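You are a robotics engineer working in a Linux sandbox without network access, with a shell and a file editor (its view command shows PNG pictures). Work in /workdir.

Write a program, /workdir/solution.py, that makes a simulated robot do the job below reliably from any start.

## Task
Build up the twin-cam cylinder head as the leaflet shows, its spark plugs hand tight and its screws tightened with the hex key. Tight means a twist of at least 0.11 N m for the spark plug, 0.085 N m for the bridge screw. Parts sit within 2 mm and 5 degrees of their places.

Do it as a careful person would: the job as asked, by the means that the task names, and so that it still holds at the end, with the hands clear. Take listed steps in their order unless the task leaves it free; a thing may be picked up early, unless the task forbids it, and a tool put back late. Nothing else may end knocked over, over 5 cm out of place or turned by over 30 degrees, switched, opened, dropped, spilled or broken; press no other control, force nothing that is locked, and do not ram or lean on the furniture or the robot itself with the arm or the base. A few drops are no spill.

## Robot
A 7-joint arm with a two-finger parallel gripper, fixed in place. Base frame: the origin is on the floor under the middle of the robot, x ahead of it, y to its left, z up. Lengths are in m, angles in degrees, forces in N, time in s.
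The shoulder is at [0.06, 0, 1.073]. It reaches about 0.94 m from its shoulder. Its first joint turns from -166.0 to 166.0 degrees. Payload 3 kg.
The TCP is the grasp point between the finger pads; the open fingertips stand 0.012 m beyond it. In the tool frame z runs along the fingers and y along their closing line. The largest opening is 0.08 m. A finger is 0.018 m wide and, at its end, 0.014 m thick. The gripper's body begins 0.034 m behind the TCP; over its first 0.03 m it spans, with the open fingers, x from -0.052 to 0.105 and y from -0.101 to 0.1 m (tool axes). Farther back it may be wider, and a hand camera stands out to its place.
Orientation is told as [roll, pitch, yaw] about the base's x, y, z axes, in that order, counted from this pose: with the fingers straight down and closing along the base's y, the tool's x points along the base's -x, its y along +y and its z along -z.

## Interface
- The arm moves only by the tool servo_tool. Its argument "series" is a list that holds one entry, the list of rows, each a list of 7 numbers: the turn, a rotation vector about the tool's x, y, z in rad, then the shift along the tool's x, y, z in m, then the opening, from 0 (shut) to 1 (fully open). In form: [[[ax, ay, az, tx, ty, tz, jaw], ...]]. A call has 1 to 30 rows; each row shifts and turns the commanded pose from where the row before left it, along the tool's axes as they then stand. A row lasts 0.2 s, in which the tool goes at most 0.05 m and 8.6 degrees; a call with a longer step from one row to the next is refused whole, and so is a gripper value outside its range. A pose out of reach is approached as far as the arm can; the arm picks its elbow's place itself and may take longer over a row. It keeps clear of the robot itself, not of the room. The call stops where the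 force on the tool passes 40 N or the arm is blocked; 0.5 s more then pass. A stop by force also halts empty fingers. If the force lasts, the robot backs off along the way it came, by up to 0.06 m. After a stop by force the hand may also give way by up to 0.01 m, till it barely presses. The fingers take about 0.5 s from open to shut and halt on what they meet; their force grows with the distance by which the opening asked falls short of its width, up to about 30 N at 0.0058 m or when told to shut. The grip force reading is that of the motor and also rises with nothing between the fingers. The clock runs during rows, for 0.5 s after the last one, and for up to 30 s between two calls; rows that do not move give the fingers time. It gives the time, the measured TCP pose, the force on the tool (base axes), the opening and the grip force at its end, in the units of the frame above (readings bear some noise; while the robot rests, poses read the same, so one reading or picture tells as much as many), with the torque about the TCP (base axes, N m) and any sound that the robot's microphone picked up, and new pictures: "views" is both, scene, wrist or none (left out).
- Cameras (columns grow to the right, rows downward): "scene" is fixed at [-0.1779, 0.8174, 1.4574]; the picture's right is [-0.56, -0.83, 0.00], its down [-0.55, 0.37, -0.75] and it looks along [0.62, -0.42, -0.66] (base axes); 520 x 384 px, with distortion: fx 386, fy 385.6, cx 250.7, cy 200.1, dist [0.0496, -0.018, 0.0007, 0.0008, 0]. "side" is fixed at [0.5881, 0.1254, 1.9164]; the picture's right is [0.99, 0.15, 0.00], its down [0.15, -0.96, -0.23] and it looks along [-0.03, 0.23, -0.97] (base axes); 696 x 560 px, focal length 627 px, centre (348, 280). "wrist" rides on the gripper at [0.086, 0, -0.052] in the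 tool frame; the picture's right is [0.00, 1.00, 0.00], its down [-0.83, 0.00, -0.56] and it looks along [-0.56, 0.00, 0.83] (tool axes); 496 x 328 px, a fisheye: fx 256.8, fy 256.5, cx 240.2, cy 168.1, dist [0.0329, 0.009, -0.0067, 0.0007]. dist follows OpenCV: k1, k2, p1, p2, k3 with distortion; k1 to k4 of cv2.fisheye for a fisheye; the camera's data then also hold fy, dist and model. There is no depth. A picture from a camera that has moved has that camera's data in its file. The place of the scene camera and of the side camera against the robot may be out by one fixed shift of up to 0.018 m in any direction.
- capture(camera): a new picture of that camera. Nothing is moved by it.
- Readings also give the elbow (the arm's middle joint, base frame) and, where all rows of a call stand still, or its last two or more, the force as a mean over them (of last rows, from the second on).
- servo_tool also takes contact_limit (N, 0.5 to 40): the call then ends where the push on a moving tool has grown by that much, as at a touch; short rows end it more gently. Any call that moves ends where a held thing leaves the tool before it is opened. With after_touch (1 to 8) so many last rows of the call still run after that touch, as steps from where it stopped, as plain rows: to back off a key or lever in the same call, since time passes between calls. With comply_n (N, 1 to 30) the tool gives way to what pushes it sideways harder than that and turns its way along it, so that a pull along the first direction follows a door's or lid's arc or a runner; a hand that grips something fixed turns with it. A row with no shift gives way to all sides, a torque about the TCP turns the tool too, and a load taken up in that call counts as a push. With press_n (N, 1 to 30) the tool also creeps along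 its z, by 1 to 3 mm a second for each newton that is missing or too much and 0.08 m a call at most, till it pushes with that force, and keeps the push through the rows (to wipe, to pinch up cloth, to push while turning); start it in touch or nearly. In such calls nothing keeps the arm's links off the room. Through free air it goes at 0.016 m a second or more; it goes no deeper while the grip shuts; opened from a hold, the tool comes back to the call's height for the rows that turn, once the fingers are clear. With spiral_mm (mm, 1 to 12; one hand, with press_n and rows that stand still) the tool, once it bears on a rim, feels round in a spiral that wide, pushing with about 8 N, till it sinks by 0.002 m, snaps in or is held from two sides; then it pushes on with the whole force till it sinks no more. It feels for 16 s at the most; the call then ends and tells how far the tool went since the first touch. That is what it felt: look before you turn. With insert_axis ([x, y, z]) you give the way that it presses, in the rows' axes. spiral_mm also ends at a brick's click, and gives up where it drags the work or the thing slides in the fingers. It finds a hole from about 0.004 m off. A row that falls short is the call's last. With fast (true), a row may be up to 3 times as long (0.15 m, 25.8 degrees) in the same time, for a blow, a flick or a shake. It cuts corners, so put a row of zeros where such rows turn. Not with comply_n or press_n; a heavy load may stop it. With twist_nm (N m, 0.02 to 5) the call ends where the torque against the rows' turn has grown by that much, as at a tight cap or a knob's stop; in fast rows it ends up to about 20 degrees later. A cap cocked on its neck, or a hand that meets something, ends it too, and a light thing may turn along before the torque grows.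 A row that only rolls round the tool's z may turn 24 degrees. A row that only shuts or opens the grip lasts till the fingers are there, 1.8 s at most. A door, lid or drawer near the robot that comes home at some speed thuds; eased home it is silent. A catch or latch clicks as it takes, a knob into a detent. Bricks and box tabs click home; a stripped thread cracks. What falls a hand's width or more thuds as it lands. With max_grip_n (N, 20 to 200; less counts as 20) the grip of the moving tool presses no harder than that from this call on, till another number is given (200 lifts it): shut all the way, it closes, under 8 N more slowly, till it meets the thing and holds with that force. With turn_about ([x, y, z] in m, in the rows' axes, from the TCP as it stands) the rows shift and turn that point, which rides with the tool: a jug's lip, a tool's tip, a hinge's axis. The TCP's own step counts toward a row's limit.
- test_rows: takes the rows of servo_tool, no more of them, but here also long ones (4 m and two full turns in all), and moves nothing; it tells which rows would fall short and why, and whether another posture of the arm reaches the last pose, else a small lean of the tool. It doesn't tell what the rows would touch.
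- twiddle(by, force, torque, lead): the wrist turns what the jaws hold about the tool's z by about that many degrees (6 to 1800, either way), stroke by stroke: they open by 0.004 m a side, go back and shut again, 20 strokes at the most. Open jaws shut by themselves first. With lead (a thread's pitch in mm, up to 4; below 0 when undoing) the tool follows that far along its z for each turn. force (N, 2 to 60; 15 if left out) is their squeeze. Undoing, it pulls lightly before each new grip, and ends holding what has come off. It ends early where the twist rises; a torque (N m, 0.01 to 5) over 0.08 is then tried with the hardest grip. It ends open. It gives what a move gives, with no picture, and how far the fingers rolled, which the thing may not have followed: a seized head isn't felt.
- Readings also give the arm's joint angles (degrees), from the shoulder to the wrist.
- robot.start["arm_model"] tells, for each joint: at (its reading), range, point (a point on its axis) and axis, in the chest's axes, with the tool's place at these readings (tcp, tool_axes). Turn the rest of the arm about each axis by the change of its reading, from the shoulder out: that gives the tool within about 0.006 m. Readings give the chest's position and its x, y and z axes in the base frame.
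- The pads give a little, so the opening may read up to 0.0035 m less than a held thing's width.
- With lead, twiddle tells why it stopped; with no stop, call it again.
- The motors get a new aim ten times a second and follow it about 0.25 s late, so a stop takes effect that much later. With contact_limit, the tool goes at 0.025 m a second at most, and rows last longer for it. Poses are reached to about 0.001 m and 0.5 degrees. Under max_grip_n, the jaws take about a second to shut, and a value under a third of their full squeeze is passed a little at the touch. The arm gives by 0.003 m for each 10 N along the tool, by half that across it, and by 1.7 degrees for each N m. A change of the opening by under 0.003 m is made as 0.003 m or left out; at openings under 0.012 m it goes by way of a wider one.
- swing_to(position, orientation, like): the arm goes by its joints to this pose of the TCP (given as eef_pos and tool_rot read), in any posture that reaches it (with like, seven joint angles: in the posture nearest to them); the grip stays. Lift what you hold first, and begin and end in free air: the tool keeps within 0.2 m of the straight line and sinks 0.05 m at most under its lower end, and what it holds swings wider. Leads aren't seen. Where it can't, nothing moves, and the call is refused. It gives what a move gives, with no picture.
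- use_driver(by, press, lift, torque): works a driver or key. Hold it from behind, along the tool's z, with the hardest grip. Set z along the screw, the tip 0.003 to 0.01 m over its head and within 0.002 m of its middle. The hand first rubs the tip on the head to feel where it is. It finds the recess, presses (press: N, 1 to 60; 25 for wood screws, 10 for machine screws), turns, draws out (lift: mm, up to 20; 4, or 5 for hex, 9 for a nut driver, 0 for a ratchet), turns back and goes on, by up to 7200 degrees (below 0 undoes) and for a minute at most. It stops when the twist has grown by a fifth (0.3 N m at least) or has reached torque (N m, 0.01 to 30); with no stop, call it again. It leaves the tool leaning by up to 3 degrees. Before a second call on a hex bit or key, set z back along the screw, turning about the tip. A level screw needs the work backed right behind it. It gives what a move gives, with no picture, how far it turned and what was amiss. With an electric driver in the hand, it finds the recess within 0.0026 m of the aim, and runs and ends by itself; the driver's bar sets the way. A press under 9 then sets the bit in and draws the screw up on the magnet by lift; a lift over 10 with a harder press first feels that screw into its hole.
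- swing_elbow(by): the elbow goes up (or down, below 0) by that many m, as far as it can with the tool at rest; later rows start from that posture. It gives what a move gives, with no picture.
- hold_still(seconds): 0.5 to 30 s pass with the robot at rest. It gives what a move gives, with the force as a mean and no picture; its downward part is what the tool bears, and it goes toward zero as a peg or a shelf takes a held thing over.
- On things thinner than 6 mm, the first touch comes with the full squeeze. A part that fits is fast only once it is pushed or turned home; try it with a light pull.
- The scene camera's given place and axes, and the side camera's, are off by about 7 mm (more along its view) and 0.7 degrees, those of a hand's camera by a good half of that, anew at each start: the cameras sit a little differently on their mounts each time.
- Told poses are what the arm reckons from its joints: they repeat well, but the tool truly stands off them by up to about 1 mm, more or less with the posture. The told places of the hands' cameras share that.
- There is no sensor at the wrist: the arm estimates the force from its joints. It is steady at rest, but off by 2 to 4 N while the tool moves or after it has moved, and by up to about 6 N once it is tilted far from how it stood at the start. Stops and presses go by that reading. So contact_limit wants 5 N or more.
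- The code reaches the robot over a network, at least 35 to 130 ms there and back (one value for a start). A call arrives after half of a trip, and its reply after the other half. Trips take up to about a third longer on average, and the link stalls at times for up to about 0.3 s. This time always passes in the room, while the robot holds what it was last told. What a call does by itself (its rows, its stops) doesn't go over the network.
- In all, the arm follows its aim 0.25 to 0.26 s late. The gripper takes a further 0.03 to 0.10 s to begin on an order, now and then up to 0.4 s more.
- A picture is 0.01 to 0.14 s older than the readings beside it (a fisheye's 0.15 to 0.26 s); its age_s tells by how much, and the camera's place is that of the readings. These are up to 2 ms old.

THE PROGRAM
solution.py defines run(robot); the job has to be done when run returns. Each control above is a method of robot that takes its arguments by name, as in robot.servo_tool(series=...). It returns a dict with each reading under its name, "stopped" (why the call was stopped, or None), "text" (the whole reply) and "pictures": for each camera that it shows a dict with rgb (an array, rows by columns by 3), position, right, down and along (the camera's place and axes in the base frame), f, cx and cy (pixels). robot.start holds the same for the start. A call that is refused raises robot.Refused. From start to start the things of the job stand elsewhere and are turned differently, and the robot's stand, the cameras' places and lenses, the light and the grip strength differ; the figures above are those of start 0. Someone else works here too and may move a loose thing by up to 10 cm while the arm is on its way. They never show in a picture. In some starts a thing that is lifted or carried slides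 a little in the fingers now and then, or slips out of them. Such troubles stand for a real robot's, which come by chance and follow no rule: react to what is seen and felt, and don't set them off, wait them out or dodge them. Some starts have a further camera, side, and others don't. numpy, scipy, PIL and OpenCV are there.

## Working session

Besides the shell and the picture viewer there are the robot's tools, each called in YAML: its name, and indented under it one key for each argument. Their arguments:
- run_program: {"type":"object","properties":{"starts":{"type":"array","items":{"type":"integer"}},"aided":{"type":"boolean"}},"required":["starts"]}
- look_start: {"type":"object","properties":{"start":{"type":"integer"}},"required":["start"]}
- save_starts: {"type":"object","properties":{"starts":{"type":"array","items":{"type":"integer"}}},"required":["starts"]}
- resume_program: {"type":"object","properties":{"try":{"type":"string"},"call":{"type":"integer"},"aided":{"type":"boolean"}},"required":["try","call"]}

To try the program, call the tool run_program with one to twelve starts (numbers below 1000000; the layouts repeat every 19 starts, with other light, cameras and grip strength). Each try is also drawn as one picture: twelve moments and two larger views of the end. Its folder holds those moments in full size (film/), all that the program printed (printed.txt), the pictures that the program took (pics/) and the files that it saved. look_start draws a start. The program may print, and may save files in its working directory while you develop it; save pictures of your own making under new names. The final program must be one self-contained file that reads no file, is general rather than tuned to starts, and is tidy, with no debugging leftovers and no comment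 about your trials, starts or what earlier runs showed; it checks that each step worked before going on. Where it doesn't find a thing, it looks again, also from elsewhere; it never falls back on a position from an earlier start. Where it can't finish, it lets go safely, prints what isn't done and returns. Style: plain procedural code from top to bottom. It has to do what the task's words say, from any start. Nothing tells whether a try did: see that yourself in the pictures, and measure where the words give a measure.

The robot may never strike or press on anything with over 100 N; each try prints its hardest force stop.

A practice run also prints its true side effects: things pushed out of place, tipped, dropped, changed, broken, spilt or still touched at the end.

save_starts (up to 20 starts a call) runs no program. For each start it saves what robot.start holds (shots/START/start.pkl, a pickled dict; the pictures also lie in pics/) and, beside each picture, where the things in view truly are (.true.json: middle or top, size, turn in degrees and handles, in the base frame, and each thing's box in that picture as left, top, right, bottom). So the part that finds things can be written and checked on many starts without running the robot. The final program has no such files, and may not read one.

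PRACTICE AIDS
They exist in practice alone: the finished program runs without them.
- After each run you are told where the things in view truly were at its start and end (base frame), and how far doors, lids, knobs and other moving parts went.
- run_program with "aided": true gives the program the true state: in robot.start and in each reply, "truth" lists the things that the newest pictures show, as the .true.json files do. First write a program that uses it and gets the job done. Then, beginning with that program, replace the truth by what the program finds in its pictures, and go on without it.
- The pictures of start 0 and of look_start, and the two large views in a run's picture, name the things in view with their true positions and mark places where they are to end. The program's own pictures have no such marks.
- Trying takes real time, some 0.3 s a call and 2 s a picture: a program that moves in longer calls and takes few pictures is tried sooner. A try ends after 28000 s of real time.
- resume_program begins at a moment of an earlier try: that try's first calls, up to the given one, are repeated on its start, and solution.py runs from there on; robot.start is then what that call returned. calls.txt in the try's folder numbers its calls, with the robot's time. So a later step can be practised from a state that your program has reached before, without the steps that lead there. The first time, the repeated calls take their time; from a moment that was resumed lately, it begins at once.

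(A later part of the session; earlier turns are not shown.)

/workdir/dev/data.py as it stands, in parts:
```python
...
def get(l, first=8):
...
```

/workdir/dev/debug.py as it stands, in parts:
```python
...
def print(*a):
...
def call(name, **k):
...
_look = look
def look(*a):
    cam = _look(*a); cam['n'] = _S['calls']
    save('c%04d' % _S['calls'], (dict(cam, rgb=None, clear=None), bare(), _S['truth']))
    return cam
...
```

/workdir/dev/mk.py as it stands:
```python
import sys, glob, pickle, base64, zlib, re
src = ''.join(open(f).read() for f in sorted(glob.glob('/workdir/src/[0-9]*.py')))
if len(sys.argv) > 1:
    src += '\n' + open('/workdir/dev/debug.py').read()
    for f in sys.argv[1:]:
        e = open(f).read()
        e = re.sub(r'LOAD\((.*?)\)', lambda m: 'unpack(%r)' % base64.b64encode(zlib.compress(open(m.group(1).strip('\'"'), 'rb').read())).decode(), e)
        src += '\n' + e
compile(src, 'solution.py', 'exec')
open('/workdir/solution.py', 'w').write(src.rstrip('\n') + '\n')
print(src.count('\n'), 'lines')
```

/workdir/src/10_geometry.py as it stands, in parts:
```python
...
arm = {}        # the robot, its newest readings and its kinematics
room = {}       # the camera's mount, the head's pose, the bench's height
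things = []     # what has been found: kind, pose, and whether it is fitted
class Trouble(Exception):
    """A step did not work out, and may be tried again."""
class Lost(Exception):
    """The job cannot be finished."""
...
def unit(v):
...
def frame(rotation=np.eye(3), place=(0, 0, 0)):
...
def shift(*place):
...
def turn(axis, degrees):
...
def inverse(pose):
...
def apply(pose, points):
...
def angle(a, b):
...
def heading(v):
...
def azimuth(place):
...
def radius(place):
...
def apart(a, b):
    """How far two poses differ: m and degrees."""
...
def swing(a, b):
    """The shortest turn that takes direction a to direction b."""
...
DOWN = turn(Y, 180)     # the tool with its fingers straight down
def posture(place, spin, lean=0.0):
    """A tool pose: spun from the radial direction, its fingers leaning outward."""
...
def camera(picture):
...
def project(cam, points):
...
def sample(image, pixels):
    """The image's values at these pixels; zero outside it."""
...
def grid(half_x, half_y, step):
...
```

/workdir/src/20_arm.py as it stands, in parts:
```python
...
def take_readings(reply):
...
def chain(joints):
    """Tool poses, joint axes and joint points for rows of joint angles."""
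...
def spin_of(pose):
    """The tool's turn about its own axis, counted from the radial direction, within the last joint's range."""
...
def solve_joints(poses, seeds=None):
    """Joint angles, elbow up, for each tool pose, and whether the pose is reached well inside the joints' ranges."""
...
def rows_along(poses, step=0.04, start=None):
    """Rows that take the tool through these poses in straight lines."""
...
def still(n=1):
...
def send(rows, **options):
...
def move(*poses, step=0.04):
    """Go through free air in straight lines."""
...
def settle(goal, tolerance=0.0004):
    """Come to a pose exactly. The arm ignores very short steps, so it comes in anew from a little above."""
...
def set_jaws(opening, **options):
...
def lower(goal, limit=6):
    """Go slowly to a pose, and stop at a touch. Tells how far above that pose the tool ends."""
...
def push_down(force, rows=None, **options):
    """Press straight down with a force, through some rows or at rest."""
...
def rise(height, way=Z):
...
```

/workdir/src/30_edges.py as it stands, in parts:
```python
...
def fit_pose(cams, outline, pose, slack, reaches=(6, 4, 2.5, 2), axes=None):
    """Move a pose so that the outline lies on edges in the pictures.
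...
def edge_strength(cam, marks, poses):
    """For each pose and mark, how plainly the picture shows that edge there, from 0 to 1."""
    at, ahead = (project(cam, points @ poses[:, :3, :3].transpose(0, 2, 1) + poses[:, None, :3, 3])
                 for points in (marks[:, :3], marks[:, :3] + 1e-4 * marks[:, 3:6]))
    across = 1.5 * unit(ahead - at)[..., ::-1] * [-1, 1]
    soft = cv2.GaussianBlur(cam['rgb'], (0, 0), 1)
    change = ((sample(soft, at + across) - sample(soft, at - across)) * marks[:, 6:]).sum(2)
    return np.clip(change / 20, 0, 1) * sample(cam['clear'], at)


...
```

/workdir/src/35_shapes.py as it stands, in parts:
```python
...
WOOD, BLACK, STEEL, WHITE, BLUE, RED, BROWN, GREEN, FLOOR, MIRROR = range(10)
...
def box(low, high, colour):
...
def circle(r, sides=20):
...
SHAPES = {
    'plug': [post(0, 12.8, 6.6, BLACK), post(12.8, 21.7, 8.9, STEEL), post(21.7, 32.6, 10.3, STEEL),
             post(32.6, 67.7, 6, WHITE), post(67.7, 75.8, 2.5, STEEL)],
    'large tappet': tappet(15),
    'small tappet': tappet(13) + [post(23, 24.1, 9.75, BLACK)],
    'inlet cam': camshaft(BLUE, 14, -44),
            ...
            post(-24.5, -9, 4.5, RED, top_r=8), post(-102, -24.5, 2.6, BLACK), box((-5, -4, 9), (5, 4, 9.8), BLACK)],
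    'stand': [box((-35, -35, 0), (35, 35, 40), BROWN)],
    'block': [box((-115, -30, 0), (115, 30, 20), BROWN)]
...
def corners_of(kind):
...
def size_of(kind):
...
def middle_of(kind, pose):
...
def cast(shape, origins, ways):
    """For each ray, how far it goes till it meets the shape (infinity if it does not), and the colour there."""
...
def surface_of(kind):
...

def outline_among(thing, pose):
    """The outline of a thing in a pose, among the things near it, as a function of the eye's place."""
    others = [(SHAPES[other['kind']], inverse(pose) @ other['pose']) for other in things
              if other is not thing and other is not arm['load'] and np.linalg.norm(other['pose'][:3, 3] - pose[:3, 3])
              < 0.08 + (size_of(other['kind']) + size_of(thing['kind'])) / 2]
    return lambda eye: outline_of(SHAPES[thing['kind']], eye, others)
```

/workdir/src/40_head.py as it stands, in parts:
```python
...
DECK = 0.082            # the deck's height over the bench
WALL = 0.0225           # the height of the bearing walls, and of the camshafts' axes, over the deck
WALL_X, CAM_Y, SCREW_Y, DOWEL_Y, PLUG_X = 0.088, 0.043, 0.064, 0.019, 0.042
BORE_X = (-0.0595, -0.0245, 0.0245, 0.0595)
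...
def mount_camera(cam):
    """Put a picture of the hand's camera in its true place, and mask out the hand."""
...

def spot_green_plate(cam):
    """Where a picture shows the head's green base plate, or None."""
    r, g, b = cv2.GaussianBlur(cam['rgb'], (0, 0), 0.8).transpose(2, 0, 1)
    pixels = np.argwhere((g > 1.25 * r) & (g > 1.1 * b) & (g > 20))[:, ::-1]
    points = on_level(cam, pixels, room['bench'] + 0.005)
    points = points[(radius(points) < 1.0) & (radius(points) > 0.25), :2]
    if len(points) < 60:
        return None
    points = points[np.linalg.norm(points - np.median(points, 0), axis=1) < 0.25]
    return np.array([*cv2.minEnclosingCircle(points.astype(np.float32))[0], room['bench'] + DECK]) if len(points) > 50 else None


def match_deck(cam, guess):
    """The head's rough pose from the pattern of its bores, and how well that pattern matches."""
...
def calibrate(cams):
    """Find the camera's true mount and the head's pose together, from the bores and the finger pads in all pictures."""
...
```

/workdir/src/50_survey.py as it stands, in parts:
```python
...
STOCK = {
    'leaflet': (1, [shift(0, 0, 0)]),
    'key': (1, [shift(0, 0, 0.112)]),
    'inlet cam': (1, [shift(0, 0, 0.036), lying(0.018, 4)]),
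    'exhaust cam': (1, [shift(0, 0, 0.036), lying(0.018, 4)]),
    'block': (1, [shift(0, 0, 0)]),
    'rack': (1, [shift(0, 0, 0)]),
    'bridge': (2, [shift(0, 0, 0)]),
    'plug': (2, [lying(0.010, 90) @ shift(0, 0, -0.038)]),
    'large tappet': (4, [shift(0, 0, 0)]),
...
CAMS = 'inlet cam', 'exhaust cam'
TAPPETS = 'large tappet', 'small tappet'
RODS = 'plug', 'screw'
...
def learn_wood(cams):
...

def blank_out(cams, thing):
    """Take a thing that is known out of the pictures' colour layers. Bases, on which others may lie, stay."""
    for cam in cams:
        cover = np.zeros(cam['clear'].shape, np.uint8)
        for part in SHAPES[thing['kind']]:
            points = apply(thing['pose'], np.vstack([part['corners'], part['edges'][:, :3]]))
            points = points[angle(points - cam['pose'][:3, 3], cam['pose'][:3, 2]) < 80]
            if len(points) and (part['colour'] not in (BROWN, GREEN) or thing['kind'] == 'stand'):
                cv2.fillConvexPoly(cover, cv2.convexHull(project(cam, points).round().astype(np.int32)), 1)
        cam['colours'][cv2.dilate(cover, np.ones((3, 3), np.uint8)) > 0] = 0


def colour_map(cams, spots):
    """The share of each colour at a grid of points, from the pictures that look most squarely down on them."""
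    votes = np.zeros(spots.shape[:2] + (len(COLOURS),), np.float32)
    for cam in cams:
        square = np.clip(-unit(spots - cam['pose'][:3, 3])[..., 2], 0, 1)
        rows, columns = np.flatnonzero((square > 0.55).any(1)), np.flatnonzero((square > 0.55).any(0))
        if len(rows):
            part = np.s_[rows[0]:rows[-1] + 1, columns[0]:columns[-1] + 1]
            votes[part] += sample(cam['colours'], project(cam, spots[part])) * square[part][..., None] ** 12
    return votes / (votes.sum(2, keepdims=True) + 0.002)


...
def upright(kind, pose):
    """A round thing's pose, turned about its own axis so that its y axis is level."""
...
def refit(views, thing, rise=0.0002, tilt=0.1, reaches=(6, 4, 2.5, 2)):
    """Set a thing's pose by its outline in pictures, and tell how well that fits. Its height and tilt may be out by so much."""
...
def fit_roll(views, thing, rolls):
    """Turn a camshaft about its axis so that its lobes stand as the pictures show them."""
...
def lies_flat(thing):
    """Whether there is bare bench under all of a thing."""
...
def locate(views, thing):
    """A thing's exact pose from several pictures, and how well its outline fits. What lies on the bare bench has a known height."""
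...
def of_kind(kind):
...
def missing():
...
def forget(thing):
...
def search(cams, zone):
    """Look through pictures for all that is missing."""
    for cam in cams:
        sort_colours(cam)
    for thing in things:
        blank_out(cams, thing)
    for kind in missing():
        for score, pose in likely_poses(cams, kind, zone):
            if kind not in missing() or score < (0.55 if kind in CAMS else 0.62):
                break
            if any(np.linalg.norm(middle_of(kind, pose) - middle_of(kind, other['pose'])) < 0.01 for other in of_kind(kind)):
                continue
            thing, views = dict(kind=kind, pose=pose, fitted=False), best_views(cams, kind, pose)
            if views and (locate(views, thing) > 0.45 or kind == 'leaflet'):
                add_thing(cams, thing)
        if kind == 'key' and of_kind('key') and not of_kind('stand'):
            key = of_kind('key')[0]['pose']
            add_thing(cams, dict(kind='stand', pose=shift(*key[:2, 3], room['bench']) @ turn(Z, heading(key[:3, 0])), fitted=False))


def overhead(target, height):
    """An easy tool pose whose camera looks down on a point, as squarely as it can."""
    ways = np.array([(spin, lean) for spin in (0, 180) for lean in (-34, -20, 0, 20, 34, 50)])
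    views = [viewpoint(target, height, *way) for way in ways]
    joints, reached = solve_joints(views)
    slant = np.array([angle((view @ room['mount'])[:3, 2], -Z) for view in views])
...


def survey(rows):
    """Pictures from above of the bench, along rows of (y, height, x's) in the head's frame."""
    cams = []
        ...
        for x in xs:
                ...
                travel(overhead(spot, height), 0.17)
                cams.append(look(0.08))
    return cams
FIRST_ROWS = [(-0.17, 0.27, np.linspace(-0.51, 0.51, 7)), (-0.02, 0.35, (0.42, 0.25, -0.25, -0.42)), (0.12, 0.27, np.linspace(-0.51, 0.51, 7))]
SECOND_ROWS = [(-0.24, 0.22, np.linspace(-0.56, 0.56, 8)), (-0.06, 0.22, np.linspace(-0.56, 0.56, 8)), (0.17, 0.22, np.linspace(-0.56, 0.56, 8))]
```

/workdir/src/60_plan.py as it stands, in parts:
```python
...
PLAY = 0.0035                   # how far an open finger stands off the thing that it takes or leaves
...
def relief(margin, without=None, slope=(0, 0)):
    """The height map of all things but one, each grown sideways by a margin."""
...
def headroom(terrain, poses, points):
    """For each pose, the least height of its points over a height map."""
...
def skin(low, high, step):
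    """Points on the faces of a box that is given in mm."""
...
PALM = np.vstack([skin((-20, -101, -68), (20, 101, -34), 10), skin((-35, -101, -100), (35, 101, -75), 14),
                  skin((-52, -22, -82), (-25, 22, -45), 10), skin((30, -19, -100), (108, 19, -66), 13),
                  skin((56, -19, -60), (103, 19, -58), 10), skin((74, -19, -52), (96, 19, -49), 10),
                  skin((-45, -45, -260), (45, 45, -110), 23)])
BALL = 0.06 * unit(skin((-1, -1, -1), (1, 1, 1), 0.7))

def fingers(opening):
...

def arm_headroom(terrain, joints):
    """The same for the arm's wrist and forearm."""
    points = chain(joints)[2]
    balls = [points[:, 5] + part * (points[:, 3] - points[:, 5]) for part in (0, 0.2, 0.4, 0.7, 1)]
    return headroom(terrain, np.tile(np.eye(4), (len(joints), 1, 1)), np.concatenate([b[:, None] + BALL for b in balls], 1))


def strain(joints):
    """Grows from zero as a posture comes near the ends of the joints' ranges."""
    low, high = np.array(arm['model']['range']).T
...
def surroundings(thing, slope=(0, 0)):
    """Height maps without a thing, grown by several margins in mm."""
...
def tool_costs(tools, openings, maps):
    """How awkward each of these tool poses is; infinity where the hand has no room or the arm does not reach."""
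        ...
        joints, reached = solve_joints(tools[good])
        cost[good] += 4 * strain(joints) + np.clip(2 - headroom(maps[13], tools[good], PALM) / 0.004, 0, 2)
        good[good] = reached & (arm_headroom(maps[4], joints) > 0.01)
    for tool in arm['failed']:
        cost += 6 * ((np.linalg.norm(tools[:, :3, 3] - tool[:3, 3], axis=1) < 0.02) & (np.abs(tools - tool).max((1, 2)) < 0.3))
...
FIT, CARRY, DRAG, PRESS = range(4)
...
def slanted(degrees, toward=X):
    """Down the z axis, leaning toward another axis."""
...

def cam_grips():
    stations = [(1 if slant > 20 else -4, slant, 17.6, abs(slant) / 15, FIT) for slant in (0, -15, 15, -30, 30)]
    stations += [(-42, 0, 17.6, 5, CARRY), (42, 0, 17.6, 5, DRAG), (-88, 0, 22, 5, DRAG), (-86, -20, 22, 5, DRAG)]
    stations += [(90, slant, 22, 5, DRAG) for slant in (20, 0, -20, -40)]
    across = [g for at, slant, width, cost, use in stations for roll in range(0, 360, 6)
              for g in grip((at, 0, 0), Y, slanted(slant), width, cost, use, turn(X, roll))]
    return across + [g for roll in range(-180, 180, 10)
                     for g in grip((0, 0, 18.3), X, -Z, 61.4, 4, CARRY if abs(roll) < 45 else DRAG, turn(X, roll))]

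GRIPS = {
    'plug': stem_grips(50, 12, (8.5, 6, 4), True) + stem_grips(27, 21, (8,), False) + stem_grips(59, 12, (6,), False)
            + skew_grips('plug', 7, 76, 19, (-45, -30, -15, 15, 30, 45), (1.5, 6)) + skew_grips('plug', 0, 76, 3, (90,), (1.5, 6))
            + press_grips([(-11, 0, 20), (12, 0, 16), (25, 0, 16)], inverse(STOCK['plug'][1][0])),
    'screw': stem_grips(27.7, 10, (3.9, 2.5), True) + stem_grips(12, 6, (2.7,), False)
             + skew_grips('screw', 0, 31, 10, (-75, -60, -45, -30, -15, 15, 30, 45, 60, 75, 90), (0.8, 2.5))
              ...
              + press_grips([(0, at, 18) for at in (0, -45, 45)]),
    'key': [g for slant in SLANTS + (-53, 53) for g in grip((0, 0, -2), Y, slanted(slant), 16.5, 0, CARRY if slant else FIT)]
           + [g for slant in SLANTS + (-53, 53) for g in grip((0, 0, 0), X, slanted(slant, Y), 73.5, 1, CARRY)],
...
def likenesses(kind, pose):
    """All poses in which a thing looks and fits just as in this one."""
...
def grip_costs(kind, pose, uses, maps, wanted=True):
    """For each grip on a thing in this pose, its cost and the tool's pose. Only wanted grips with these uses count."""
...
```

```bash
cd /workdir && cat > /tmp/ed.py <<'E'
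def sub(f,a,b,n=1):
    import glob
    f=glob.glob('/workdir/src/'+f+'*')[0]
    s=open(f).read(); assert s.count(a)>=1,(f,a)
    assert n==0 or s.count(a)==1,('many',f,a)
    open(f,'w').write(s.replace(a,b))
def cut(f,a,b,new=''):
    """replace from a up to (not including) b; b None = end"""
    import glob
    f=glob.glob('/workdir/src/'+f+'*')[0]
    s=open(f).read(); i=s.index(a); j=len(s) if b is None else s.index(b,i+1)
    open(f,'w').write(s[:i]+new+s[j:])
E
cp /tmp/ed.py dev/ed.py; cd dev; python3 - <<'E'
from ed import *
sub('30','np.clip(change / 20, 0, 1)','np.clip(change / 35, 0, 1)')
sub('35','''    'stand': [box((-35, -35, 0), (35, 35, 40), BROWN)],''','''    'stand': [box((-35, -35, 0), (35, 35, 40), BROWN)],''')
sub('35','''def outline_among(thing, pose):''','''def covered(cam, kind, pose, margin, colours=()):
    """Where a picture shows a thing, with a margin in pixels. Its parts in these colours are left out."""
    cover = np.zeros(cam['rgb'].shape[:2], np.uint8)
    for part in SHAPES[kind]:
        points = apply(pose, np.vstack([part['corners'], part['edges'][:, :3]]))
        points = points[angle(points - cam['pose'][:3, 3], cam['pose'][:3, 2]) < 80]
        if len(points) and part['colour'] not in colours:
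            cv2.fillConvexPoly(cover, cv2.convexHull(project(cam, points).round().astype(np.int32)), 1)
    return cv2.dilate(cover, np.ones((2 * margin + 1,) * 2, np.uint8)) > 0


def outline_among(thing, pose):''')
cut('50','def blank_out','def colour_map','''def blank_out(cams, thing):
    """Take a thing that is known out of the pictures' colour layers. Bases, on which others may lie, stay."""
    for cam in cams:
        cam['colours'][covered(cam, thing['kind'], thing['pose'], 1, () if thing['kind'] == 'stand' else (BROWN, GREEN))] = 0


''')
sub('50',"""    'rack': (1, [shift(0, 0, 0)]),
""","""    'rack': (1, [shift(0, 0, 0)]),
    'stand': (1, [shift(0, 0, 0)]),
""")
cut('50',"        if kind == 'key' and of_kind('key')","def overhead","\n\n")
sub('50',"""    for thing in things:
        blank_out(cams, thing)
""","""    for thing in things:
        if thing is not arm['load']:
            blank_out(cams, thing)
""")
sub('50','look(0.08)','look()')
cut('40','def look(','def spot_green','''def look():
    """A picture from the hand's camera, with the arm at rest. Empty fingers are opened, and a load is masked out."""
    rows = 2
    if not arm['load'] and arm['jaw'] < 1 and headroom(relief(0.004), arm['pose'][None], fingers(0.08))[0] > 0.002:
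        arm['jaw'], rows = 1.0, 4
    cam = camera(send(still(rows), views='wrist')['pictures']['wrist'])
    cam.update(told=cam['pose'], opening=arm['opening'], reading=arm['pose'])
    mount_camera(cam)
    if arm['load']:
        cam['clear'][covered(cam, arm['load']['kind'], cam['tool'] @ arm['held'], 4)] = 0
    return cam


''')
# planning
sub('60',"BALL = 0.06 * unit(skin((-1, -1, -1), (1, 1, 1), 0.7))",
"BALL = np.array([(x, y, -np.sqrt(0.058 ** 2 - x * x - y * y)) for x, y, _ in grid(0.056, 0.056, 0.016).reshape(-1, 3) if np.hypot(x, y) < 0.058])")
cut('60','def arm_headroom','def strain','''def arm_headroom(terrain, joints):
    """The same for the arm's wrist and forearm, whose shell bulges to one side."""
    _, axes, points = chain(joints)
    balls = [points[:, 5] + back * (points[:, 3] - points[:, 5]) + aside * axes[:, 5] for back, aside in
             ((0, -0.005), (0, 0.04), (0, 0.075), (0.15, 0.07), (0.3, 0.07), (0.2, 0), (0.4, 0), (0.7, 0), (1, 0))]
    return headroom(terrain, np.tile(np.eye(4), (len(joints), 1, 1)), np.concatenate([b[:, None] + BALL for b in balls], 1))


''')
sub('60','''        cost[good] += 4 * strain(joints) + np.clip(2 - headroom(maps[13], tools[good], PALM) / 0.004, 0, 2)
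        good[good] = reached & (arm_headroom(maps[4], joints) > 0.01)
''','''        spare = arm_headroom(maps[8], joints)
        cost[good] += (4 * strain(joints) + np.clip(2 - headroom(maps[13], tools[good], PALM) / 0.004, 0, 2)
                       + np.clip(2 - spare / 0.025, 0, 2))
        good[good] = reached & (spare > 0.01)
''')
cut('60','def cam_grips','    return across +','''def cam_grips():
    stations = [(-2, -3.5, 0, 17.6, 0, FIT)]
    stations += [(1 if slant > 20 else -4, 0, slant, 17.6, 1 + abs(slant) / 15, FIT) for slant in (0, -15, 15, -30, 30)]
    stations += [(-42, 0, 0, 17.6, 5, CARRY), (42, 0, 0, 17.6, 5, DRAG), (-88, 0, 0, 22, 5, DRAG), (-86, 0, -20, 22, 5, DRAG)]
    stations += [(90, 0, slant, 22, 5, DRAG) for slant in (20, 0, -20, -40)]
    across = [g for x, z, slant, width, cost, use in stations for roll in range(0, 360, 6)
              for g in grip((x, 0, z), Y, slanted(slant), width, cost, use, turn(X, roll))]
''')
sub('60','''grip((0, 0, -2), Y, slanted(slant), 16.5, 0, CARRY if slant else FIT)]''','''grip((0, 0, -3), Y, slanted(slant), 16.5, 0, CARRY if slant else FIT)]''')
E
cat > /workdir/src/65_move.py <<'E'


# ---------------------------------------------------------------- getting about

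def hand_points():
    """Points on the hand and on what it holds, in the tool's frame."""
    load = [apply(arm['held'], surface_of(arm['load']['kind']))] if arm['load'] else []
    return np.vstack([fingers(arm['opening']), PALM] + load)


def route(goal, height):
    """Poses that lead to a goal along the arm's own easy way, at this height over the bench or more, and clear of all that is known."""
    joints = np.linspace(solve_joints([arm['pose']], [arm['joints']])[0][0], solve_joints([goal])[0][0], 150)
    fine = chain(joints)[0]
    fine[0], fine[-1] = arm['pose'], goal
    level = np.maximum(fine[:, 2, 3], room['bench'] + height)
    if things:
        ground, to_map = relief(0.02)
        terrain = np.maximum(ground, 0.015), to_map
        clear = np.minimum(headroom(terrain, fine, hand_points()), arm_headroom(terrain, joints) - 0.025)
        level = maximum_filter1d(np.maximum(level, fine[:, 2, 3] + 0.02 - clear), 15)
    fine[:, 2, 3] = np.minimum(np.maximum.accumulate(level), np.maximum.accumulate(level[::-1])[::-1])
    poses = [fine[0]]
    for pose in fine:
        off, askew = apart(poses[-1], pose)
        if off > 0.03 or askew > 6.3:
            poses.append(pose)
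    return poses + [fine[-1]]


def travel(goal, height=0.0):
    """Go over everything on the bench, and down to a pose. Where the arm's posture is in the way, it swings round high up."""
    try:
        move(*route(goal, height), goal)
    except Trouble:
        check_grip()
        high = [shift(0, 0, max(0, room['bench'] + 0.34 - pose[2, 3])) @ pose for pose in (arm['pose'], goal)]
        send(rows_along(high[:1]))
        angles = Rotation.from_matrix((high[1] @ DOWN)[:3, :3]).as_euler('xyz', degrees=True)
        call('swing_to', position=high[1][:3, 3].tolist(), orientation=angles.tolist(), like=solve_joints(high[1:])[0][0].tolist())
        move(high[1], goal)
    check_grip()


def make_room(goal):
    """Raise the elbow if the arm, the way it stands, would come too near something at a goal just below."""
    for needed in (0.02, 0.004):
        if arm_headroom(relief(0.008), solve_joints([goal], [arm['joints']])[0])[0] > needed:
            return
        call('swing_elbow', by=0.2)
    raise Trouble('there is no room for the arm')


def pictures_of(place, distance, n):
    """Pictures of a place from n sides that differ as much as can be."""
    views = np.array([viewpoint(place, distance + extra, spin, lean)
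                      for extra in (0, 0.07) for spin in (-90, 0, 90, 180) for lean in (-20, 0, 20, 35, 50)])
    sights, maps = (views @ room['mount'])[:, :3, 2], surroundings(None)
    costs = tool_costs(views, np.full(len(views), 0.08), maps) + np.repeat([0, 3], len(views) // 2)
    costs += angle(sights, -Z) / 20 + np.array([abs(spin_of(view) - spin_of(arm['pose'])) for view in views]) / 200
    costs[headroom(maps[13], views, hand_points()) < 0.015] = np.inf
    cams, spread = [], np.full(len(views), 45.0)
    for _ in range(n):
        best = np.argmin(costs - spread / 6)
        if np.isinf(costs[best]):
            raise Trouble('there is no room to look')
        travel(views[best], 0.1)
        cams.append(look())
        spread = np.minimum(spread, angle(sights, sights[best]))
    return cams


def take_stock(rows):
    search(survey(rows), dict(pose=room['head'] @ shift(0, -0.02, -DECK), half=(0.66, 0.32)))


def is_gone(cams, thing):
    """Whether pictures that ought to show a thing's outline do not."""
    outline, pose, seen, shown = outline_among(thing, thing['pose']), thing['pose'], 0, 0
    for cam in cams:
        marks = outline(apply(inverse(pose), cam['pose'][:3, 3]))
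        if len(marks):
            seen += edge_strength(cam, marks, pose[None]).sum()
            shown += sample(cam['clear'], project(cam, apply(pose, marks[None, :, :3]))).sum()
    return shown > 30 and seen < 0.2 * shown


def look_round(place):
    """Look afresh at the bench round a place: forget what has gone from there, and search for all that is missing."""
    place = np.array([*place[:2], room['bench']])
    cams = pictures_of(place, 0.24, 3)
    for thing in things[:]:
        if (not thing['fitted'] and thing is not arm['load'] and thing['kind'] != 'leaflet'
                and np.linalg.norm((thing['pose'][:3, 3] - place)[:2]) < 0.18 and is_gone(cams, thing)):
            forget(thing)
    search(cams, dict(pose=shift(place), half=(0.24, 0.24)))


def find_again(thing):
    """A thing is not where it was thought to be: look for it near there."""
    forget(thing)
    look_round(middle_of(thing['kind'], thing['pose']))


def loose(kind):
    """The things of a kind that are not fitted. If none is known, the whole bench is searched."""
    for rows in (FIRST_ROWS, SECOND_ROWS, None):
        found = [thing for thing in of_kind(kind) if not thing['fitted']]
        if found:
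            return found
        if rows is None:
            raise Lost('no %s is to be found' % kind)
        take_stock(rows)
E
cat > /workdir/src/70_handle.py <<'E'


# ---------------------------------------------------------------- taking and putting

TIP = -0.102 * Z        # the key's tip, in its own frame
HOLES = {'stand': ((0,), 0.010, 0.030), 'block': ((-0.095, -0.035), 0.009, 0.011)}     # for the key: x's, floor, depth


def has_slipped():
    return arm['load'] is not None and arm['opening'] < arm['width'] - 0.003


def check_grip():
    if has_slipped():
        raise Trouble('the %s has slipped out of the fingers' % arm['load']['kind'])


def way_out(tool, way=Z):
    """The way along which open fingers come and go; a rolled hand keeps square to their closing line."""
    roll = tool[2, 1]
    return way if abs(roll) < 0.08 else (Z - roll * tool[:3, 1]) / (1 - roll ** 2)


def approach(thing, tool, opening, way=Z):
    """Look at a thing from above, and bring the fingers down to it. Gives False if it is not just where it was thought to be."""
    kind, before, way = thing['kind'], thing['pose'], way_out(tool, way)
    arm['aim'] = tool
    clear = headroom(relief(0.004), tool[None], np.vstack([fingers(0.08), PALM]))[0]
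    above = shift(max(0.045, 0.008 - clear) * way)
    travel(above @ tool)
    cam = look()
    if refit([cam], thing, reaches=(10, 6, 4, 2)) < 0.45:
        arm['failed'].append(tool)
        thing['pose'] = before
        find_again(thing)
        return False
    if kind in CAMS:
        fit_roll([cam], thing, (-8, 0, 8))
    off, askew = apart(before, thing['pose'])
    if off > 0.002 or askew > 4:
        return False
    tool = thing['pose'] @ inverse(before) @ tool
    make_room(tool)
    set_jaws(opening)
    move(shift(-0.006 * way) @ above @ tool)
    if lower(tool) > 0.003:
        rise(0.04, way)
        look_round(tool[:3, 3])
        raise Trouble('the fingers met something on the way to the %s' % kind)
    return True


def grasp(thing, number):
    """Shut the fingers on a thing. They centre it and set it square, but do not shift it along the pads."""
    grip = GRIPS[thing['kind']][number]
    nominal = inverse(grip['pose'])
    seen = min(inverse(arm['pose']) @ likenesses(thing['kind'], thing['pose']), key=lambda pose: np.abs(pose - nominal).sum())
    error = seen @ grip['pose']
    set_jaws(0)
    if arm['opening'] < 0.003 or not (grip['use'] > FIT or abs(arm['opening'] + 0.0008 - grip['width']) < 0.002):
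        set_jaws(grip['opening'])
        rise(0.04, way_out(arm['pose']))
        find_again(thing)
        raise Trouble('the fingers did not get hold of the %s' % thing['kind'])
    held = shift(error[0, 3], 0, error[2, 3]) @ turn(Y, np.degrees(error[0, 2])) @ nominal
    arm.update(load=thing, grip=grip, number=number, held=held, width=arm['opening'])


def seeming_shift(cam, kind, a, b):
    """How far apart, in m across the line of sight, two poses of a thing are."""
    sights = [apply(pose, corners_of(kind)) - cam['pose'][:3, 3] for pose in (a, b)]
    return (np.radians(angle(*sights)) * np.linalg.norm(sights[0], axis=1)).mean()


def gauge(cam):
    """See how the load sits in the fingers, in which it may have slid or turned. Tells how far it has moved there."""
    cam, thing = mount_camera(dict(cam)), arm['load']
    pose = cam['tool'] @ arm['held']
    outline = outline_among(thing, pose)
    marks = outline(apply(inverse(pose), cam['pose'][:3, 3]))
    slides = np.mgrid[-3:10.1:0.8, -9:9.1:1.5, -10:10.1:1].reshape(3, -1).T
    poses = np.array([shift(0, 0, -down / 1000) @ cam['tool'] @ shift(along / 1000, 0, 0) @ turn(Y, tilt) @ arm['held']
                      for down, along, tilt in slides])
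    strength = edge_strength(cam, marks, poses)
    crosswise, far = abs(marks[:, 3:6] @ arm['held'][1, :3]) > 0.7, apply(arm['held'], marks[:, :3])[:, 2] > 0.06
    scores = sum(strength[:, group].mean(1) for group in (crosswise & far, crosswise & ~far, ~crosswise) if group.any())
    best = poses[np.argmax(scores / (scores.max() + 1e-6) - np.abs(slides) @ [0.006, 0.01, 0.008])]
    seen, share = fit_pose([cam], outline, best, (0.001, 0.0003, 0.001, 0.5, 1, 0.5), (4, 2.5, 2), cam['tool'])
    moved = seeming_shift(cam, thing['kind'], pose, seen)
    if share > 0.4 and (moved > 0.003 or thing['kind'] == 'key'):
        arm['held'] = inverse(cam['tool']) @ seen
        return moved
    return 0.0


def let_go():
    """Open the fingers a little, and draw them off."""
    thing = arm['load']
    thing['pose'] = upright(thing['kind'], arm['pose'] @ arm['held'])
    arm['load'] = None
    set_jaws(max(arm['grip']['opening'], arm['opening'] + 2 * PLAY))
    rise(0.04, way_out(arm['pose']))


def aimed(tool):
    """A tool pose that was planned for the grip as it should be, set right for the grip as it is."""
    return tool @ inverse(arm['grip']['pose']) @ inverse(arm['held'])


def set_down(tool):
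    """Put the load down on the bench, and see how it has come to lie."""
    thing, arm['aim'] = arm['load'], tool
    travel(shift(0, 0, 0.03) @ tool)
    make_room(tool)
    lower(shift(0, 0, 0.0005) @ tool)
    let_go()
    find_again(thing)


def insert(tool, depth, host=None):
    """Lower the load into a hole, which guides it over the last stretch of this depth, and let go of it there."""
    kind, arm['aim'] = arm['load']['kind'], tool
    travel(shift(0, 0, depth + 0.028) @ aimed(tool))
    cam = look()
    if host:
        before = host['pose']
        if refit([cam], host) < 0.4:
            find_again(host)
            raise Trouble('the %s is not where it was' % host['kind'])
        tool = host['pose'] @ inverse(before) @ tool
    if kind not in TAPPETS and gauge(cam) and kind != 'key':
        raise Trouble('the %s has slid in the fingers' % kind)
    goal = aimed(tool)
    make_room(goal)
    settle(shift(0, 0, depth + 0.006) @ goal)
    if lower(goal) > 0.002:
        push_down(10, spiral_mm=4)
    check_grip()
    if arm['pose'][2, 3] > goal[2, 3] + depth - 0.003:
        rise(depth + 0.02)
        raise Trouble('the %s does not go into its place' % kind)
    let_go()


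def stand_key(tool):
    """Stand the key in its stand or in a hole of the block, whichever the tool's pose is meant for."""
    tip = apply(tool @ inverse(arm['grip']['pose']), TIP)
    host = min(loose('stand') + of_kind('block'), key=lambda thing: np.linalg.norm(thing['pose'][:3, 3] - tip) / size_of(thing['kind']))
    key = arm['load']
    insert(tool, HOLES[host['kind']][2], host)
    if locate(pictures_of(middle_of('key', key['pose']), 0.22, 3), key) < 0.45:
        find_again(key)
        raise Trouble('the key does not stand')


# ---------------------------------------------------------------- choosing grips and stopovers

SPOTS = grid(0.65, 0.35, 0.005) - DECK * Z      # places on the bench, in the head's frame


def inward(points):
    """How far points lie inside the part of the bench over which things were found spread."""
    return -(points[..., :2] @ room['spread'][:, :2].T + room['spread'][:, 2]).max(-1)


def worth(thing):
    """How well each spot suits a thing that is to be taken from there: clear of others, and in easy reach. Also its gap to them."""
    places, (level, to_map) = apply(room['head'], SPOTS), relief(0, thing)
    cells = tuple((apply(to_map, places)[..., :2] * 1000).astype(int).transpose(2, 0, 1))
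    low, high = (cv2.distanceTransform(np.uint8(level <= height), cv2.DIST_L2, 3)[cells] / 1000 for height in (0.001, 0.06))
    half = size_of(thing['kind']) / 2
    return (np.minimum(low / (half + 0.05), 1) + np.minimum(high / (half + 0.15), 1) + np.minimum(inward(places) / (half + 0.04), 1)
            - ((radius(places) - 0.6) / 0.3) ** 2), low


def stopovers(thing):
    """Poses in which a thing can be left on the way, to be taken anew."""
    kind, poses = thing['kind'], []
    if kind == 'key':
        return [host['pose'] @ shift(x, 0, HOLES[host['kind']][1]) @ turn(Z, yaw) @ shift(-TIP)
                for host in of_kind('block') + of_kind('stand') for x in HOLES[host['kind']][0] for yaw in range(0, 180, 15)]
    rests = STOCK[kind][1]
    if kind in CAMS:
        rests = [rests[1] @ turn(X, roll) for roll in range(0, 360, 18)]
        rests = [rest for rest in rests if apply(rest, corners_of(kind))[:, 2].min() > -0.001]
    spots = SPOTS.reshape(-1, 3)[np.argsort(-worth(thing)[0].ravel())[:600:2]]
    terrain, points = relief(0.012, thing), apply(rests[0], surface_of(kind)) * [1, 1, 0]
    for yaw in range(0, 360, 90 if kind in CAMS + TAPPETS else 30):
        places = np.array([room['head'] @ shift(spot) @ turn(Z, yaw) for spot in spots])
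        inside = np.array([inward(apply(place, points)).min() > 0 for place in places])
        poses += [place @ rest for place in places[inside & (headroom(terrain, places, points) > -0.001)][:1] for rest in rests]
    return poses


def by_stopovers(thing, to_go):
    """For each grip, the cost of reaching the goal by way of stopovers, and the tool's pose at the first of them."""
    maps = surroundings(thing)
    tables = [grip_costs(thing['kind'], pose, (FIT, CARRY), maps) for pose in stopovers(thing)]
    if not tables:
        raise Trouble('there is no room to put the %s down' % thing['kind'])
    costs, tools = (np.array(part) for part in zip(*tables))
    onward = to_go
    for _ in range(5):
        total = costs + 5 + (costs + onward).min(1, keepdims=True)
        onward = np.minimum(to_go, total.min(0))
    return total.min(0), tools[total.argmin(0), np.arange(len(to_go))]


def stop_over(tool):
    if arm['load']['kind'] == 'key':
        stand_key(tool)
    else:
        set_down(tool)


def put_aside(to_go=None):
    """Leave the load at a stopover, which suits what is to follow if that is known."""
    thing = arm['load']
    costs, tools = by_stopovers(thing, np.zeros(len(GRIPS[thing['kind']])) if to_go is None else to_go)
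    if np.isinf(costs[arm['number']]):
        raise Trouble('there is no room to put the %s down' % thing['kind'])
    stop_over(tools[arm['number']])


def outward(thing):
    """The slope on which the hand leans away from the nearest side of the head."""
    x, y, _ = apply(inverse(room['head']), middle_of(thing['kind'], thing['pose']))
    return (0.8 * np.sign(x), 0) if abs(x) - 0.02 > abs(y) else (0, 0.8 * np.sign(y))


def best_pick(candidates, to_go):
    """The cheapest way to take one of these things, given what each grip costs from there on."""
    best = dict(cost=np.inf)
    for aslant in (False, True):
        for thing in candidates:
            slope = outward(thing) if aslant else (0, 0)
            costs, tools = grip_costs(thing['kind'], thing['pose'], (FIT, CARRY), surroundings(thing, slope), np.isfinite(to_go))
            n = np.argmin(costs + to_go)
            if costs[n] + to_go[n] < best['cost']:
                best = dict(cost=costs[n] + to_go[n], thing=thing, number=n, tool=tools[n], way=room['head'][:3, :3] @ (*slope, 1))
        if np.isfinite(best['cost']):
            break
    return best


def pick_up(plan):
    thing = plan['thing']
    if not approach(thing, plan['tool'], GRIPS[thing['kind']][plan['number']]['opening'], plan['way']):
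        return False
    grasp(thing, plan['number'])
    rise(0.045 if thing['kind'] == 'key' else 0.025, plan['way'])
    check_grip()
    return True


def on_head(thing):
    return middle_of(thing['kind'], thing['pose'])[2] > room['head'][2, 3] - 0.01 and thing['kind'] != 'key'


def fetch(kind, goal, uses=(FIT,)):
    """Get a loose thing into a grip that suits a goal, by way of better places if need be. Gives the tool's pose at the goal."""
    for _ in range(20):
        if arm['load'] and arm['load']['kind'] != kind:
            put_aside()
        strays = [thing for thing in loose(kind) if on_head(thing)][:1]
        to_go, ends = grip_costs(kind, goal, uses, surroundings(strays[0] if strays else None))
        if arm['load']:
            if np.isfinite(to_go[arm['number']]):
                return ends[arm['number']]
            put_aside(to_go)
            continue
        candidates = strays or loose(kind)
        plan = best_pick([thing for thing in candidates if not strays and (kind not in RODS or lies_flat(thing))], to_go)
        if plan['cost'] > to_go.min() + 7:
            via, stops = by_stopovers(candidates[0], to_go)
            detour = best_pick(candidates, via)
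            if detour['cost'] < plan['cost']:
                if pick_up(detour):
                    stop_over(stops[detour['number']])
                continue
        if np.isinf(plan['cost']):
            dislodge(candidates)
        elif pick_up(plan):
            return ends[plan['number']]
    raise Trouble('no %s could be taken' % kind)
E
cat > /workdir/src/75_drag.py <<'E'


# ---------------------------------------------------------------- things that cannot be lifted where they lie

def prospects(thing):
    """As a function of places: the worth of the best spot that a thing can be slid to from there, less the way's trouble."""
    value, gap = worth(thing)
    toll = 0.005 * (3 + 3 * (gap < 0.03) + 30 * (gap < 0.006) + 30 * (gap == 0))
    for n in range(120):
        value = np.maximum(value, cv2.dilate(value, cv2.getStructuringElement((cv2.MORPH_CROSS, cv2.MORPH_RECT)[n % 2], (3, 3))) - toll)
    return lambda places: sample(np.float32(value + 9), (apply(inverse(room['head']), places) - SPOTS[0, 0])[..., :2] / 0.005)


def plan_drag(thing):
    """The best way to drag a thing toward a better place with the fingers."""
    kind, maps, best = thing['kind'], surroundings(thing), dict(gain=-np.inf)
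    costs, tools = grip_costs(kind, thing['pose'], (FIT, CARRY, DRAG, PRESS), maps)
    numbers = [n for n in np.argsort(costs)[:150] if np.isfinite(costs[n])]
    openings = np.array([GRIPS[kind][n]['opening'] for n in numbers])
    ways = np.array([turn(Z, heading(thing['pose'][:3, {'bridge': 1, 'plug': 2, 'screw': 2}.get(kind, 0)]) + yaw)[:3, 0]
                     for yaw in ((-20, 0, 20, 160, 180, 200) if kind in RODS else range(0, 360, 30))])
    lengths = np.arange(0, 0.16, 0.015)
    gains = prospects(thing)(middle_of(kind, thing['pose']) + ways[:, None] * lengths[:, None]) - lengths
    least = min(headroom(maps[1], thing['pose'][None], surface_of(kind))[0], 0) - 0.001
    for way, gain in zip(ways, gains - gains[0, 0]):
        along = costs[numbers] - np.array([GRIPS[kind][n]['cost'] for n in numbers])
        for length, gained in zip(lengths[1:], gain[1:]):
            step = shift(way * length)
            if gain.max() < best['gain'] or not numbers or headroom(maps[1], (step @ thing['pose'])[None], surface_of(kind))[0] < least:
                break
            some = np.isfinite(along)
            along[some] = np.maximum(along[some], tool_costs(step @ tools[numbers][some], openings[some], maps))
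            i = np.argmin(along + costs[numbers])
            net = gained - 0.01 * (along[i] + costs[numbers[i]])
            if gained > 0.02 and net > best['gain']:
                best = dict(gain=net, thing=thing, grip=GRIPS[kind][numbers[i]], tool=tools[numbers[i]], step=step)
    return best


def drag(plan):
    thing, grip = plan['thing'], plan['grip']
    if not approach(thing, plan['tool'], grip['opening']):
        return
    start = arm['pose']
    if grip['use'] == PRESS:
        push_down(8, still(3) + rows_along([plan['step'] @ start], 0.006))
    else:
        set_jaws(0)
        send(rows_along([shift(0, 0, 0.002) @ plan['step'] @ start], 0.005), contact_limit=20)
        set_jaws(grip['opening'])
    thing['pose'] = shift(*(arm['pose'] - start)[:2, 3], 0) @ thing['pose']
    rise(0.04, way_out(start))
    find_again(thing)


def shaft_is_clear(tips, turns, among):
    """Whether the key's shaft is clear of these things, for rows of places of its tip and a turn of the key for each row."""
    ring = np.array([(*point, 0.1) for point in [(0, 0), *circle(0.0036, 6)]])
    origins = tips[:, :, None] + (ring @ turns.transpose(0, 2, 1))[:, None]
    clear = np.ones(tips.shape[:2], bool)
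    for thing in among:
        if np.linalg.norm(thing['pose'][:3, 3] - tips[0, 0]) < 0.14 + size_of(thing['kind']) / 2:
            ways = -turns[:, None, None, :, 2] @ thing['pose'][:3, :3]
            clear &= cast(SHAPES[thing['kind']], apply(inverse(thing['pose']), origins), ways)[0].min(2) > 0.1
    return clear


def plan_stroke(thing):
    """The best way to push a thing a little toward a better place with the tip of the key that is in the hand."""
    kind, maps, value, best = thing['kind'], surroundings(None), prospects(thing), dict(gain=-np.inf)
    middle = np.array([*middle_of(kind, thing['pose'])[:2], apply(thing['pose'], corners_of(kind))[:, 2].min() + 0.0015])
    others = [other for other in things if other is not thing and other is not arm['load']]
    turns = np.array([(turn(Z, azimuth(middle) + yaw) @ turn(Y, lean))[:3, :3]
                      for lean in (0, 15, 30, 42) for yaw in range(0, 360, 45 if lean else 360)])
    lengths = np.arange(-size_of(kind) / 2 - 0.01, 0.025, 0.002)
    for way in circle(1, 24):
        path = middle + lengths[:, None] * [*way, 0]
        gains = value(path[None])[0] - value(middle[None, None])[0]
        if gains[-1] < 0.02:
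            continue
        tips = path + 0.0026 * np.hypot(turns[:, 0, 2], turns[:, 1, 2])[:, None, None] * Z
        free, off_it = shaft_is_clear(tips, turns, others), shaft_is_clear(tips, turns, [thing])
        strokes = []
        for n in range(len(turns)):
            first = off_it[n].argmin() - 2
            last = first + np.append(free[n, first:], False).argmin() - 1
            if first >= 0 and last >= first + 5:
                gain = gains[-1] * (last - first - 2) / (len(lengths) - first - 3)
                strokes += [(gain, [frame(turns[n], tips[n, i]) @ turn(Z, spin) @ shift(-TIP) @ inverse(arm['held']) for i in (first, last)])
                            for spin in range(0, 360, 45)]
        if strokes:
            tools = np.array([ends for _, ends in strokes]).reshape(-1, 4, 4)
            costs = tool_costs(tools, np.full(len(tools), arm['opening']), maps)
            costs[headroom(maps[4], tools, apply(arm['held'], SHAPES['key'][0]['corners'])) < 0.003] = np.inf
            nets = np.array([gain for gain, _ in strokes]) - 0.004 * costs.reshape(-1, 2).max(1)
            if nets.max() > best['gain']:
                best = dict(gain=nets.max(), ends=strokes[nets.argmax()][1], step=shift(*(0.015 * way), 0))
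    return best


def rake(kind):
    """Push a thing out with the key's tip, stroke by stroke, till the fingers can take it."""
    fetch('key', room['head'] @ shift(0, 0, 0.2))
    for _ in range(20):
        if best_pick(loose(kind), np.zeros(len(GRIPS[kind])))['cost'] < 14:
            break
        plan, thing = max(((plan_stroke(thing), thing) for thing in loose(kind)), key=lambda item: item[0]['gain'])
        if np.isinf(plan['gain']):
            raise Trouble('the %s lies where neither the hand nor the key gets at it' % kind)
        start, end = plan['ends']
        arm['aim'] = start
        travel(start @ shift(0, 0, -0.03))
        make_room(start)
        if lower(start) < 0.003:
            send(rows_along([end], 0.003), contact_limit=8)
            thing['pose'] = plan['step'] @ thing['pose']
        else:
            arm['failed'].append(start)
        move(arm['pose'] @ shift(0, 0, -0.03))
        find_again(thing)
    put_aside()


def dislodge(candidates):
    plan = max(map(plan_drag, candidates), key=lambda plan: plan['gain'])
    if np.isfinite(plan['gain']):
        drag(plan)
    elif candidates[0]['kind'] == 'key':
        raise Lost('the key lies where the hand cannot get at it')
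    else:
        rake(candidates[0]['kind'])
E
cat > /workdir/src/80_job.py <<'E'


# ---------------------------------------------------------------- the job

# In the leaflet's order: the kind, its seat in the head's frame, the height over the seat at which it is let go of,
# and how deep it has gone in by then.
PARTS = ([('plug', (x, 0, -0.012), 0.006, 0.006) for x in (-PLUG_X, PLUG_X)]
         + [('large tappet', (x, CAM_Y, -0.0146), 0.004, 0.0106) for x in BORE_X]
         + [('small tappet', (x, -CAM_Y, -0.0146), 0.004, 0.0106) for x in BORE_X]
         + [('inlet cam', (0, CAM_Y, WALL), 0, 0.011), ('exhaust cam', (0, -CAM_Y, WALL), 0, 0.011)]
         + [('bridge', (x, 0, WALL), 0, 0.0085) for x in (-WALL_X, WALL_X)]
         + [('screw', (x, y, 0.0207), 0.009, 0.0108) for x in (-WALL_X, WALL_X) for y in (-SCREW_Y, SCREW_Y)])
DRIVEN = 0.0446         # the height over the deck of the key's tip in a screw that is home


def recover():
    """After a mishap: look for what has been dropped, or put down what is held so that it is taken anew."""
    arm['failed'].append(arm['aim'])
    thing = arm['load']
    if has_slipped():
        thing['pose'], arm['load'] = arm['pose'] @ arm['held'], None
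        set_jaws(arm['grip']['opening'])
        find_again(thing)
    elif thing and thing['kind'] != 'key':
        put_aside()


def persist(step, *arguments):
    for attempt in range(6):
        try:
            if attempt:
                recover()
            return step(*arguments)
        except Trouble as trouble:
            print('Trying again:', trouble)
    raise Lost('a step failed again and again')


def is_seated(thing, seat, views):
    """Whether a thing's pose, as these pictures gave it, is that of its seat."""
    kind = thing['kind']
    return (all(seeming_shift(view, kind, upright(kind, seat), thing['pose']) < 0.002 for view in views)
            and angle(seat[:3, 2], thing['pose'][:3, 2]) < 5.5)


def sits(thing, seat):
    """Whether a picture shows a thing in its seat."""
    thing['pose'], cam = upright(thing['kind'], seat), look()
    share = refit([cam], thing, 0.001, 1)
    if thing['kind'] in CAMS:
        fit_roll([cam], thing, range(-24, 25, 8))
    return share > 0.4 and is_seated(thing, seat, [cam])


def second_look(thing, seat):
    """The same from several sides. If the thing is not in its seat, this finds where it is."""
    cams, tries = pictures_of(middle_of(thing['kind'], seat), 0.2, 3), []
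    for height in (0, 0.005, 0.01):
        thing['pose'] = upright(thing['kind'], shift(0, 0, height) @ seat)
        refit(cams, thing, 0.003, 5, (9, 6, 4))
        if thing['kind'] in CAMS:
            fit_roll(cams, thing, range(-60, 61, 15))
        tries.append((refit(cams, thing, 0.001, 2), thing['pose']))
    share, thing['pose'] = max(tries, key=lambda item: item[0])
    if share < 0.4:
        find_again(thing)
    return share >= 0.4 and is_seated(thing, seat, cams)


def press_home(thing, seat):
    """Press a thing down with the shut fingertips; tells whether it then stands at its seat's height."""
    thing['pose'] = seat
    costs, tools = grip_costs(thing['kind'], seat, (PRESS,), surroundings(thing))
    tool = arm['aim'] = tools[costs.argmin()]
    travel(shift(0, 0, 0.04) @ tool)
    set_jaws(0)
    move(shift(0, 0, 0.02) @ tool)
    high = lower(shift(0, 0, -0.003) @ tool, 8) - 0.003
    if high > 0.0015:
        push_down(22)
        high = arm['pose'][2, 3] - tool[2, 3]
    rise(0.04)
    return abs(high) < 0.0015


def tighten_plug(plug, seat):
    """Screw a plug in with the fingers; tells whether it has come tight at its seat's height."""
    top = posture(apply(seat, 0.064 * Z), 45)
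    travel(shift(0, 0, 0.04) @ top)
    set_jaws(0.04)
    lower(top)
    for _ in range(6):
        stopped = call('twiddle', by=1800, force=15, torque=0.2, lead=1.25)['stopped']
        if stopped:
            break
    set_jaws(0.04)
    rise(0.05)
    return bool(stopped) and (sits(plug, seat) or second_look(plug, seat))


def place(kind, pose, depth):
    tool = fetch(kind, pose)
    thing = arm['load']
    insert(tool, depth)
    return thing


def confirm(thing, seat):
    check = press_home if thing['kind'] in TAPPETS + ('bridge',) else sits
    return check(thing, seat) or second_look(thing, seat)


def install(kind, seat, drop, depth):
    """Fit a part of this kind, anew if it does not come to sit as it should."""
    for _ in range(4):
        thing = persist(place, kind, shift(0, 0, drop) @ seat, depth)
        if persist(confirm, thing, shift(0, 0, drop if kind == 'plug' else 0) @ seat):
            break
    else:
        raise Lost('the %s does not come to sit in its place' % kind)
    if kind == 'plug':
        thing['tight'] = any(persist(tighten_plug, thing, seat) for _ in range(2))
    forget(thing)
    things.append(dict(thing, pose=seat, fitted=True))


def hold_key(screw):
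    """Get the key into the hand, and see how it sits there, with the bright top of a bridge behind its tip."""
    x = np.sign(apply(inverse(room['head']), screw['pose'][:3, 3])[0]) * WALL_X
    for _ in range(3):
        fetch('key', screw['pose'] @ shift(0, 0, 0.14))
        travel(room['head'] @ shift(x, -0.012, 0.166) @ turn(Z, 90) @ DOWN)
        gauge(look())
        off, askew = apart(arm['held'], inverse(arm['grip']['pose']))
        if off < 0.006 and askew < 4.5:
            return
        put_aside()
    raise Trouble('the key does not sit straight in the fingers')


def tighten_screw(screw):
    """Drive a screw home with the key; tells whether it has come tight at the right depth."""
    hold_key(screw)
    top, tip = apply(screw['pose'], 0.0306 * Z), apply(arm['held'], TIP)
    tool = arm['aim'] = shift(0, 0, 0.005) @ posture(top, 45) @ shift(-tip)
    travel(shift(0, 0, 0.01) @ tool)
    settle(tool)
    for _ in range(8):
        stopped = call('use_driver', by=3600, press=10, lift=5, torque=0.25)['stopped']
        if stopped or has_slipped():
            break
        if angle(arm['pose'][:3, 2], -Z) > 1.5:
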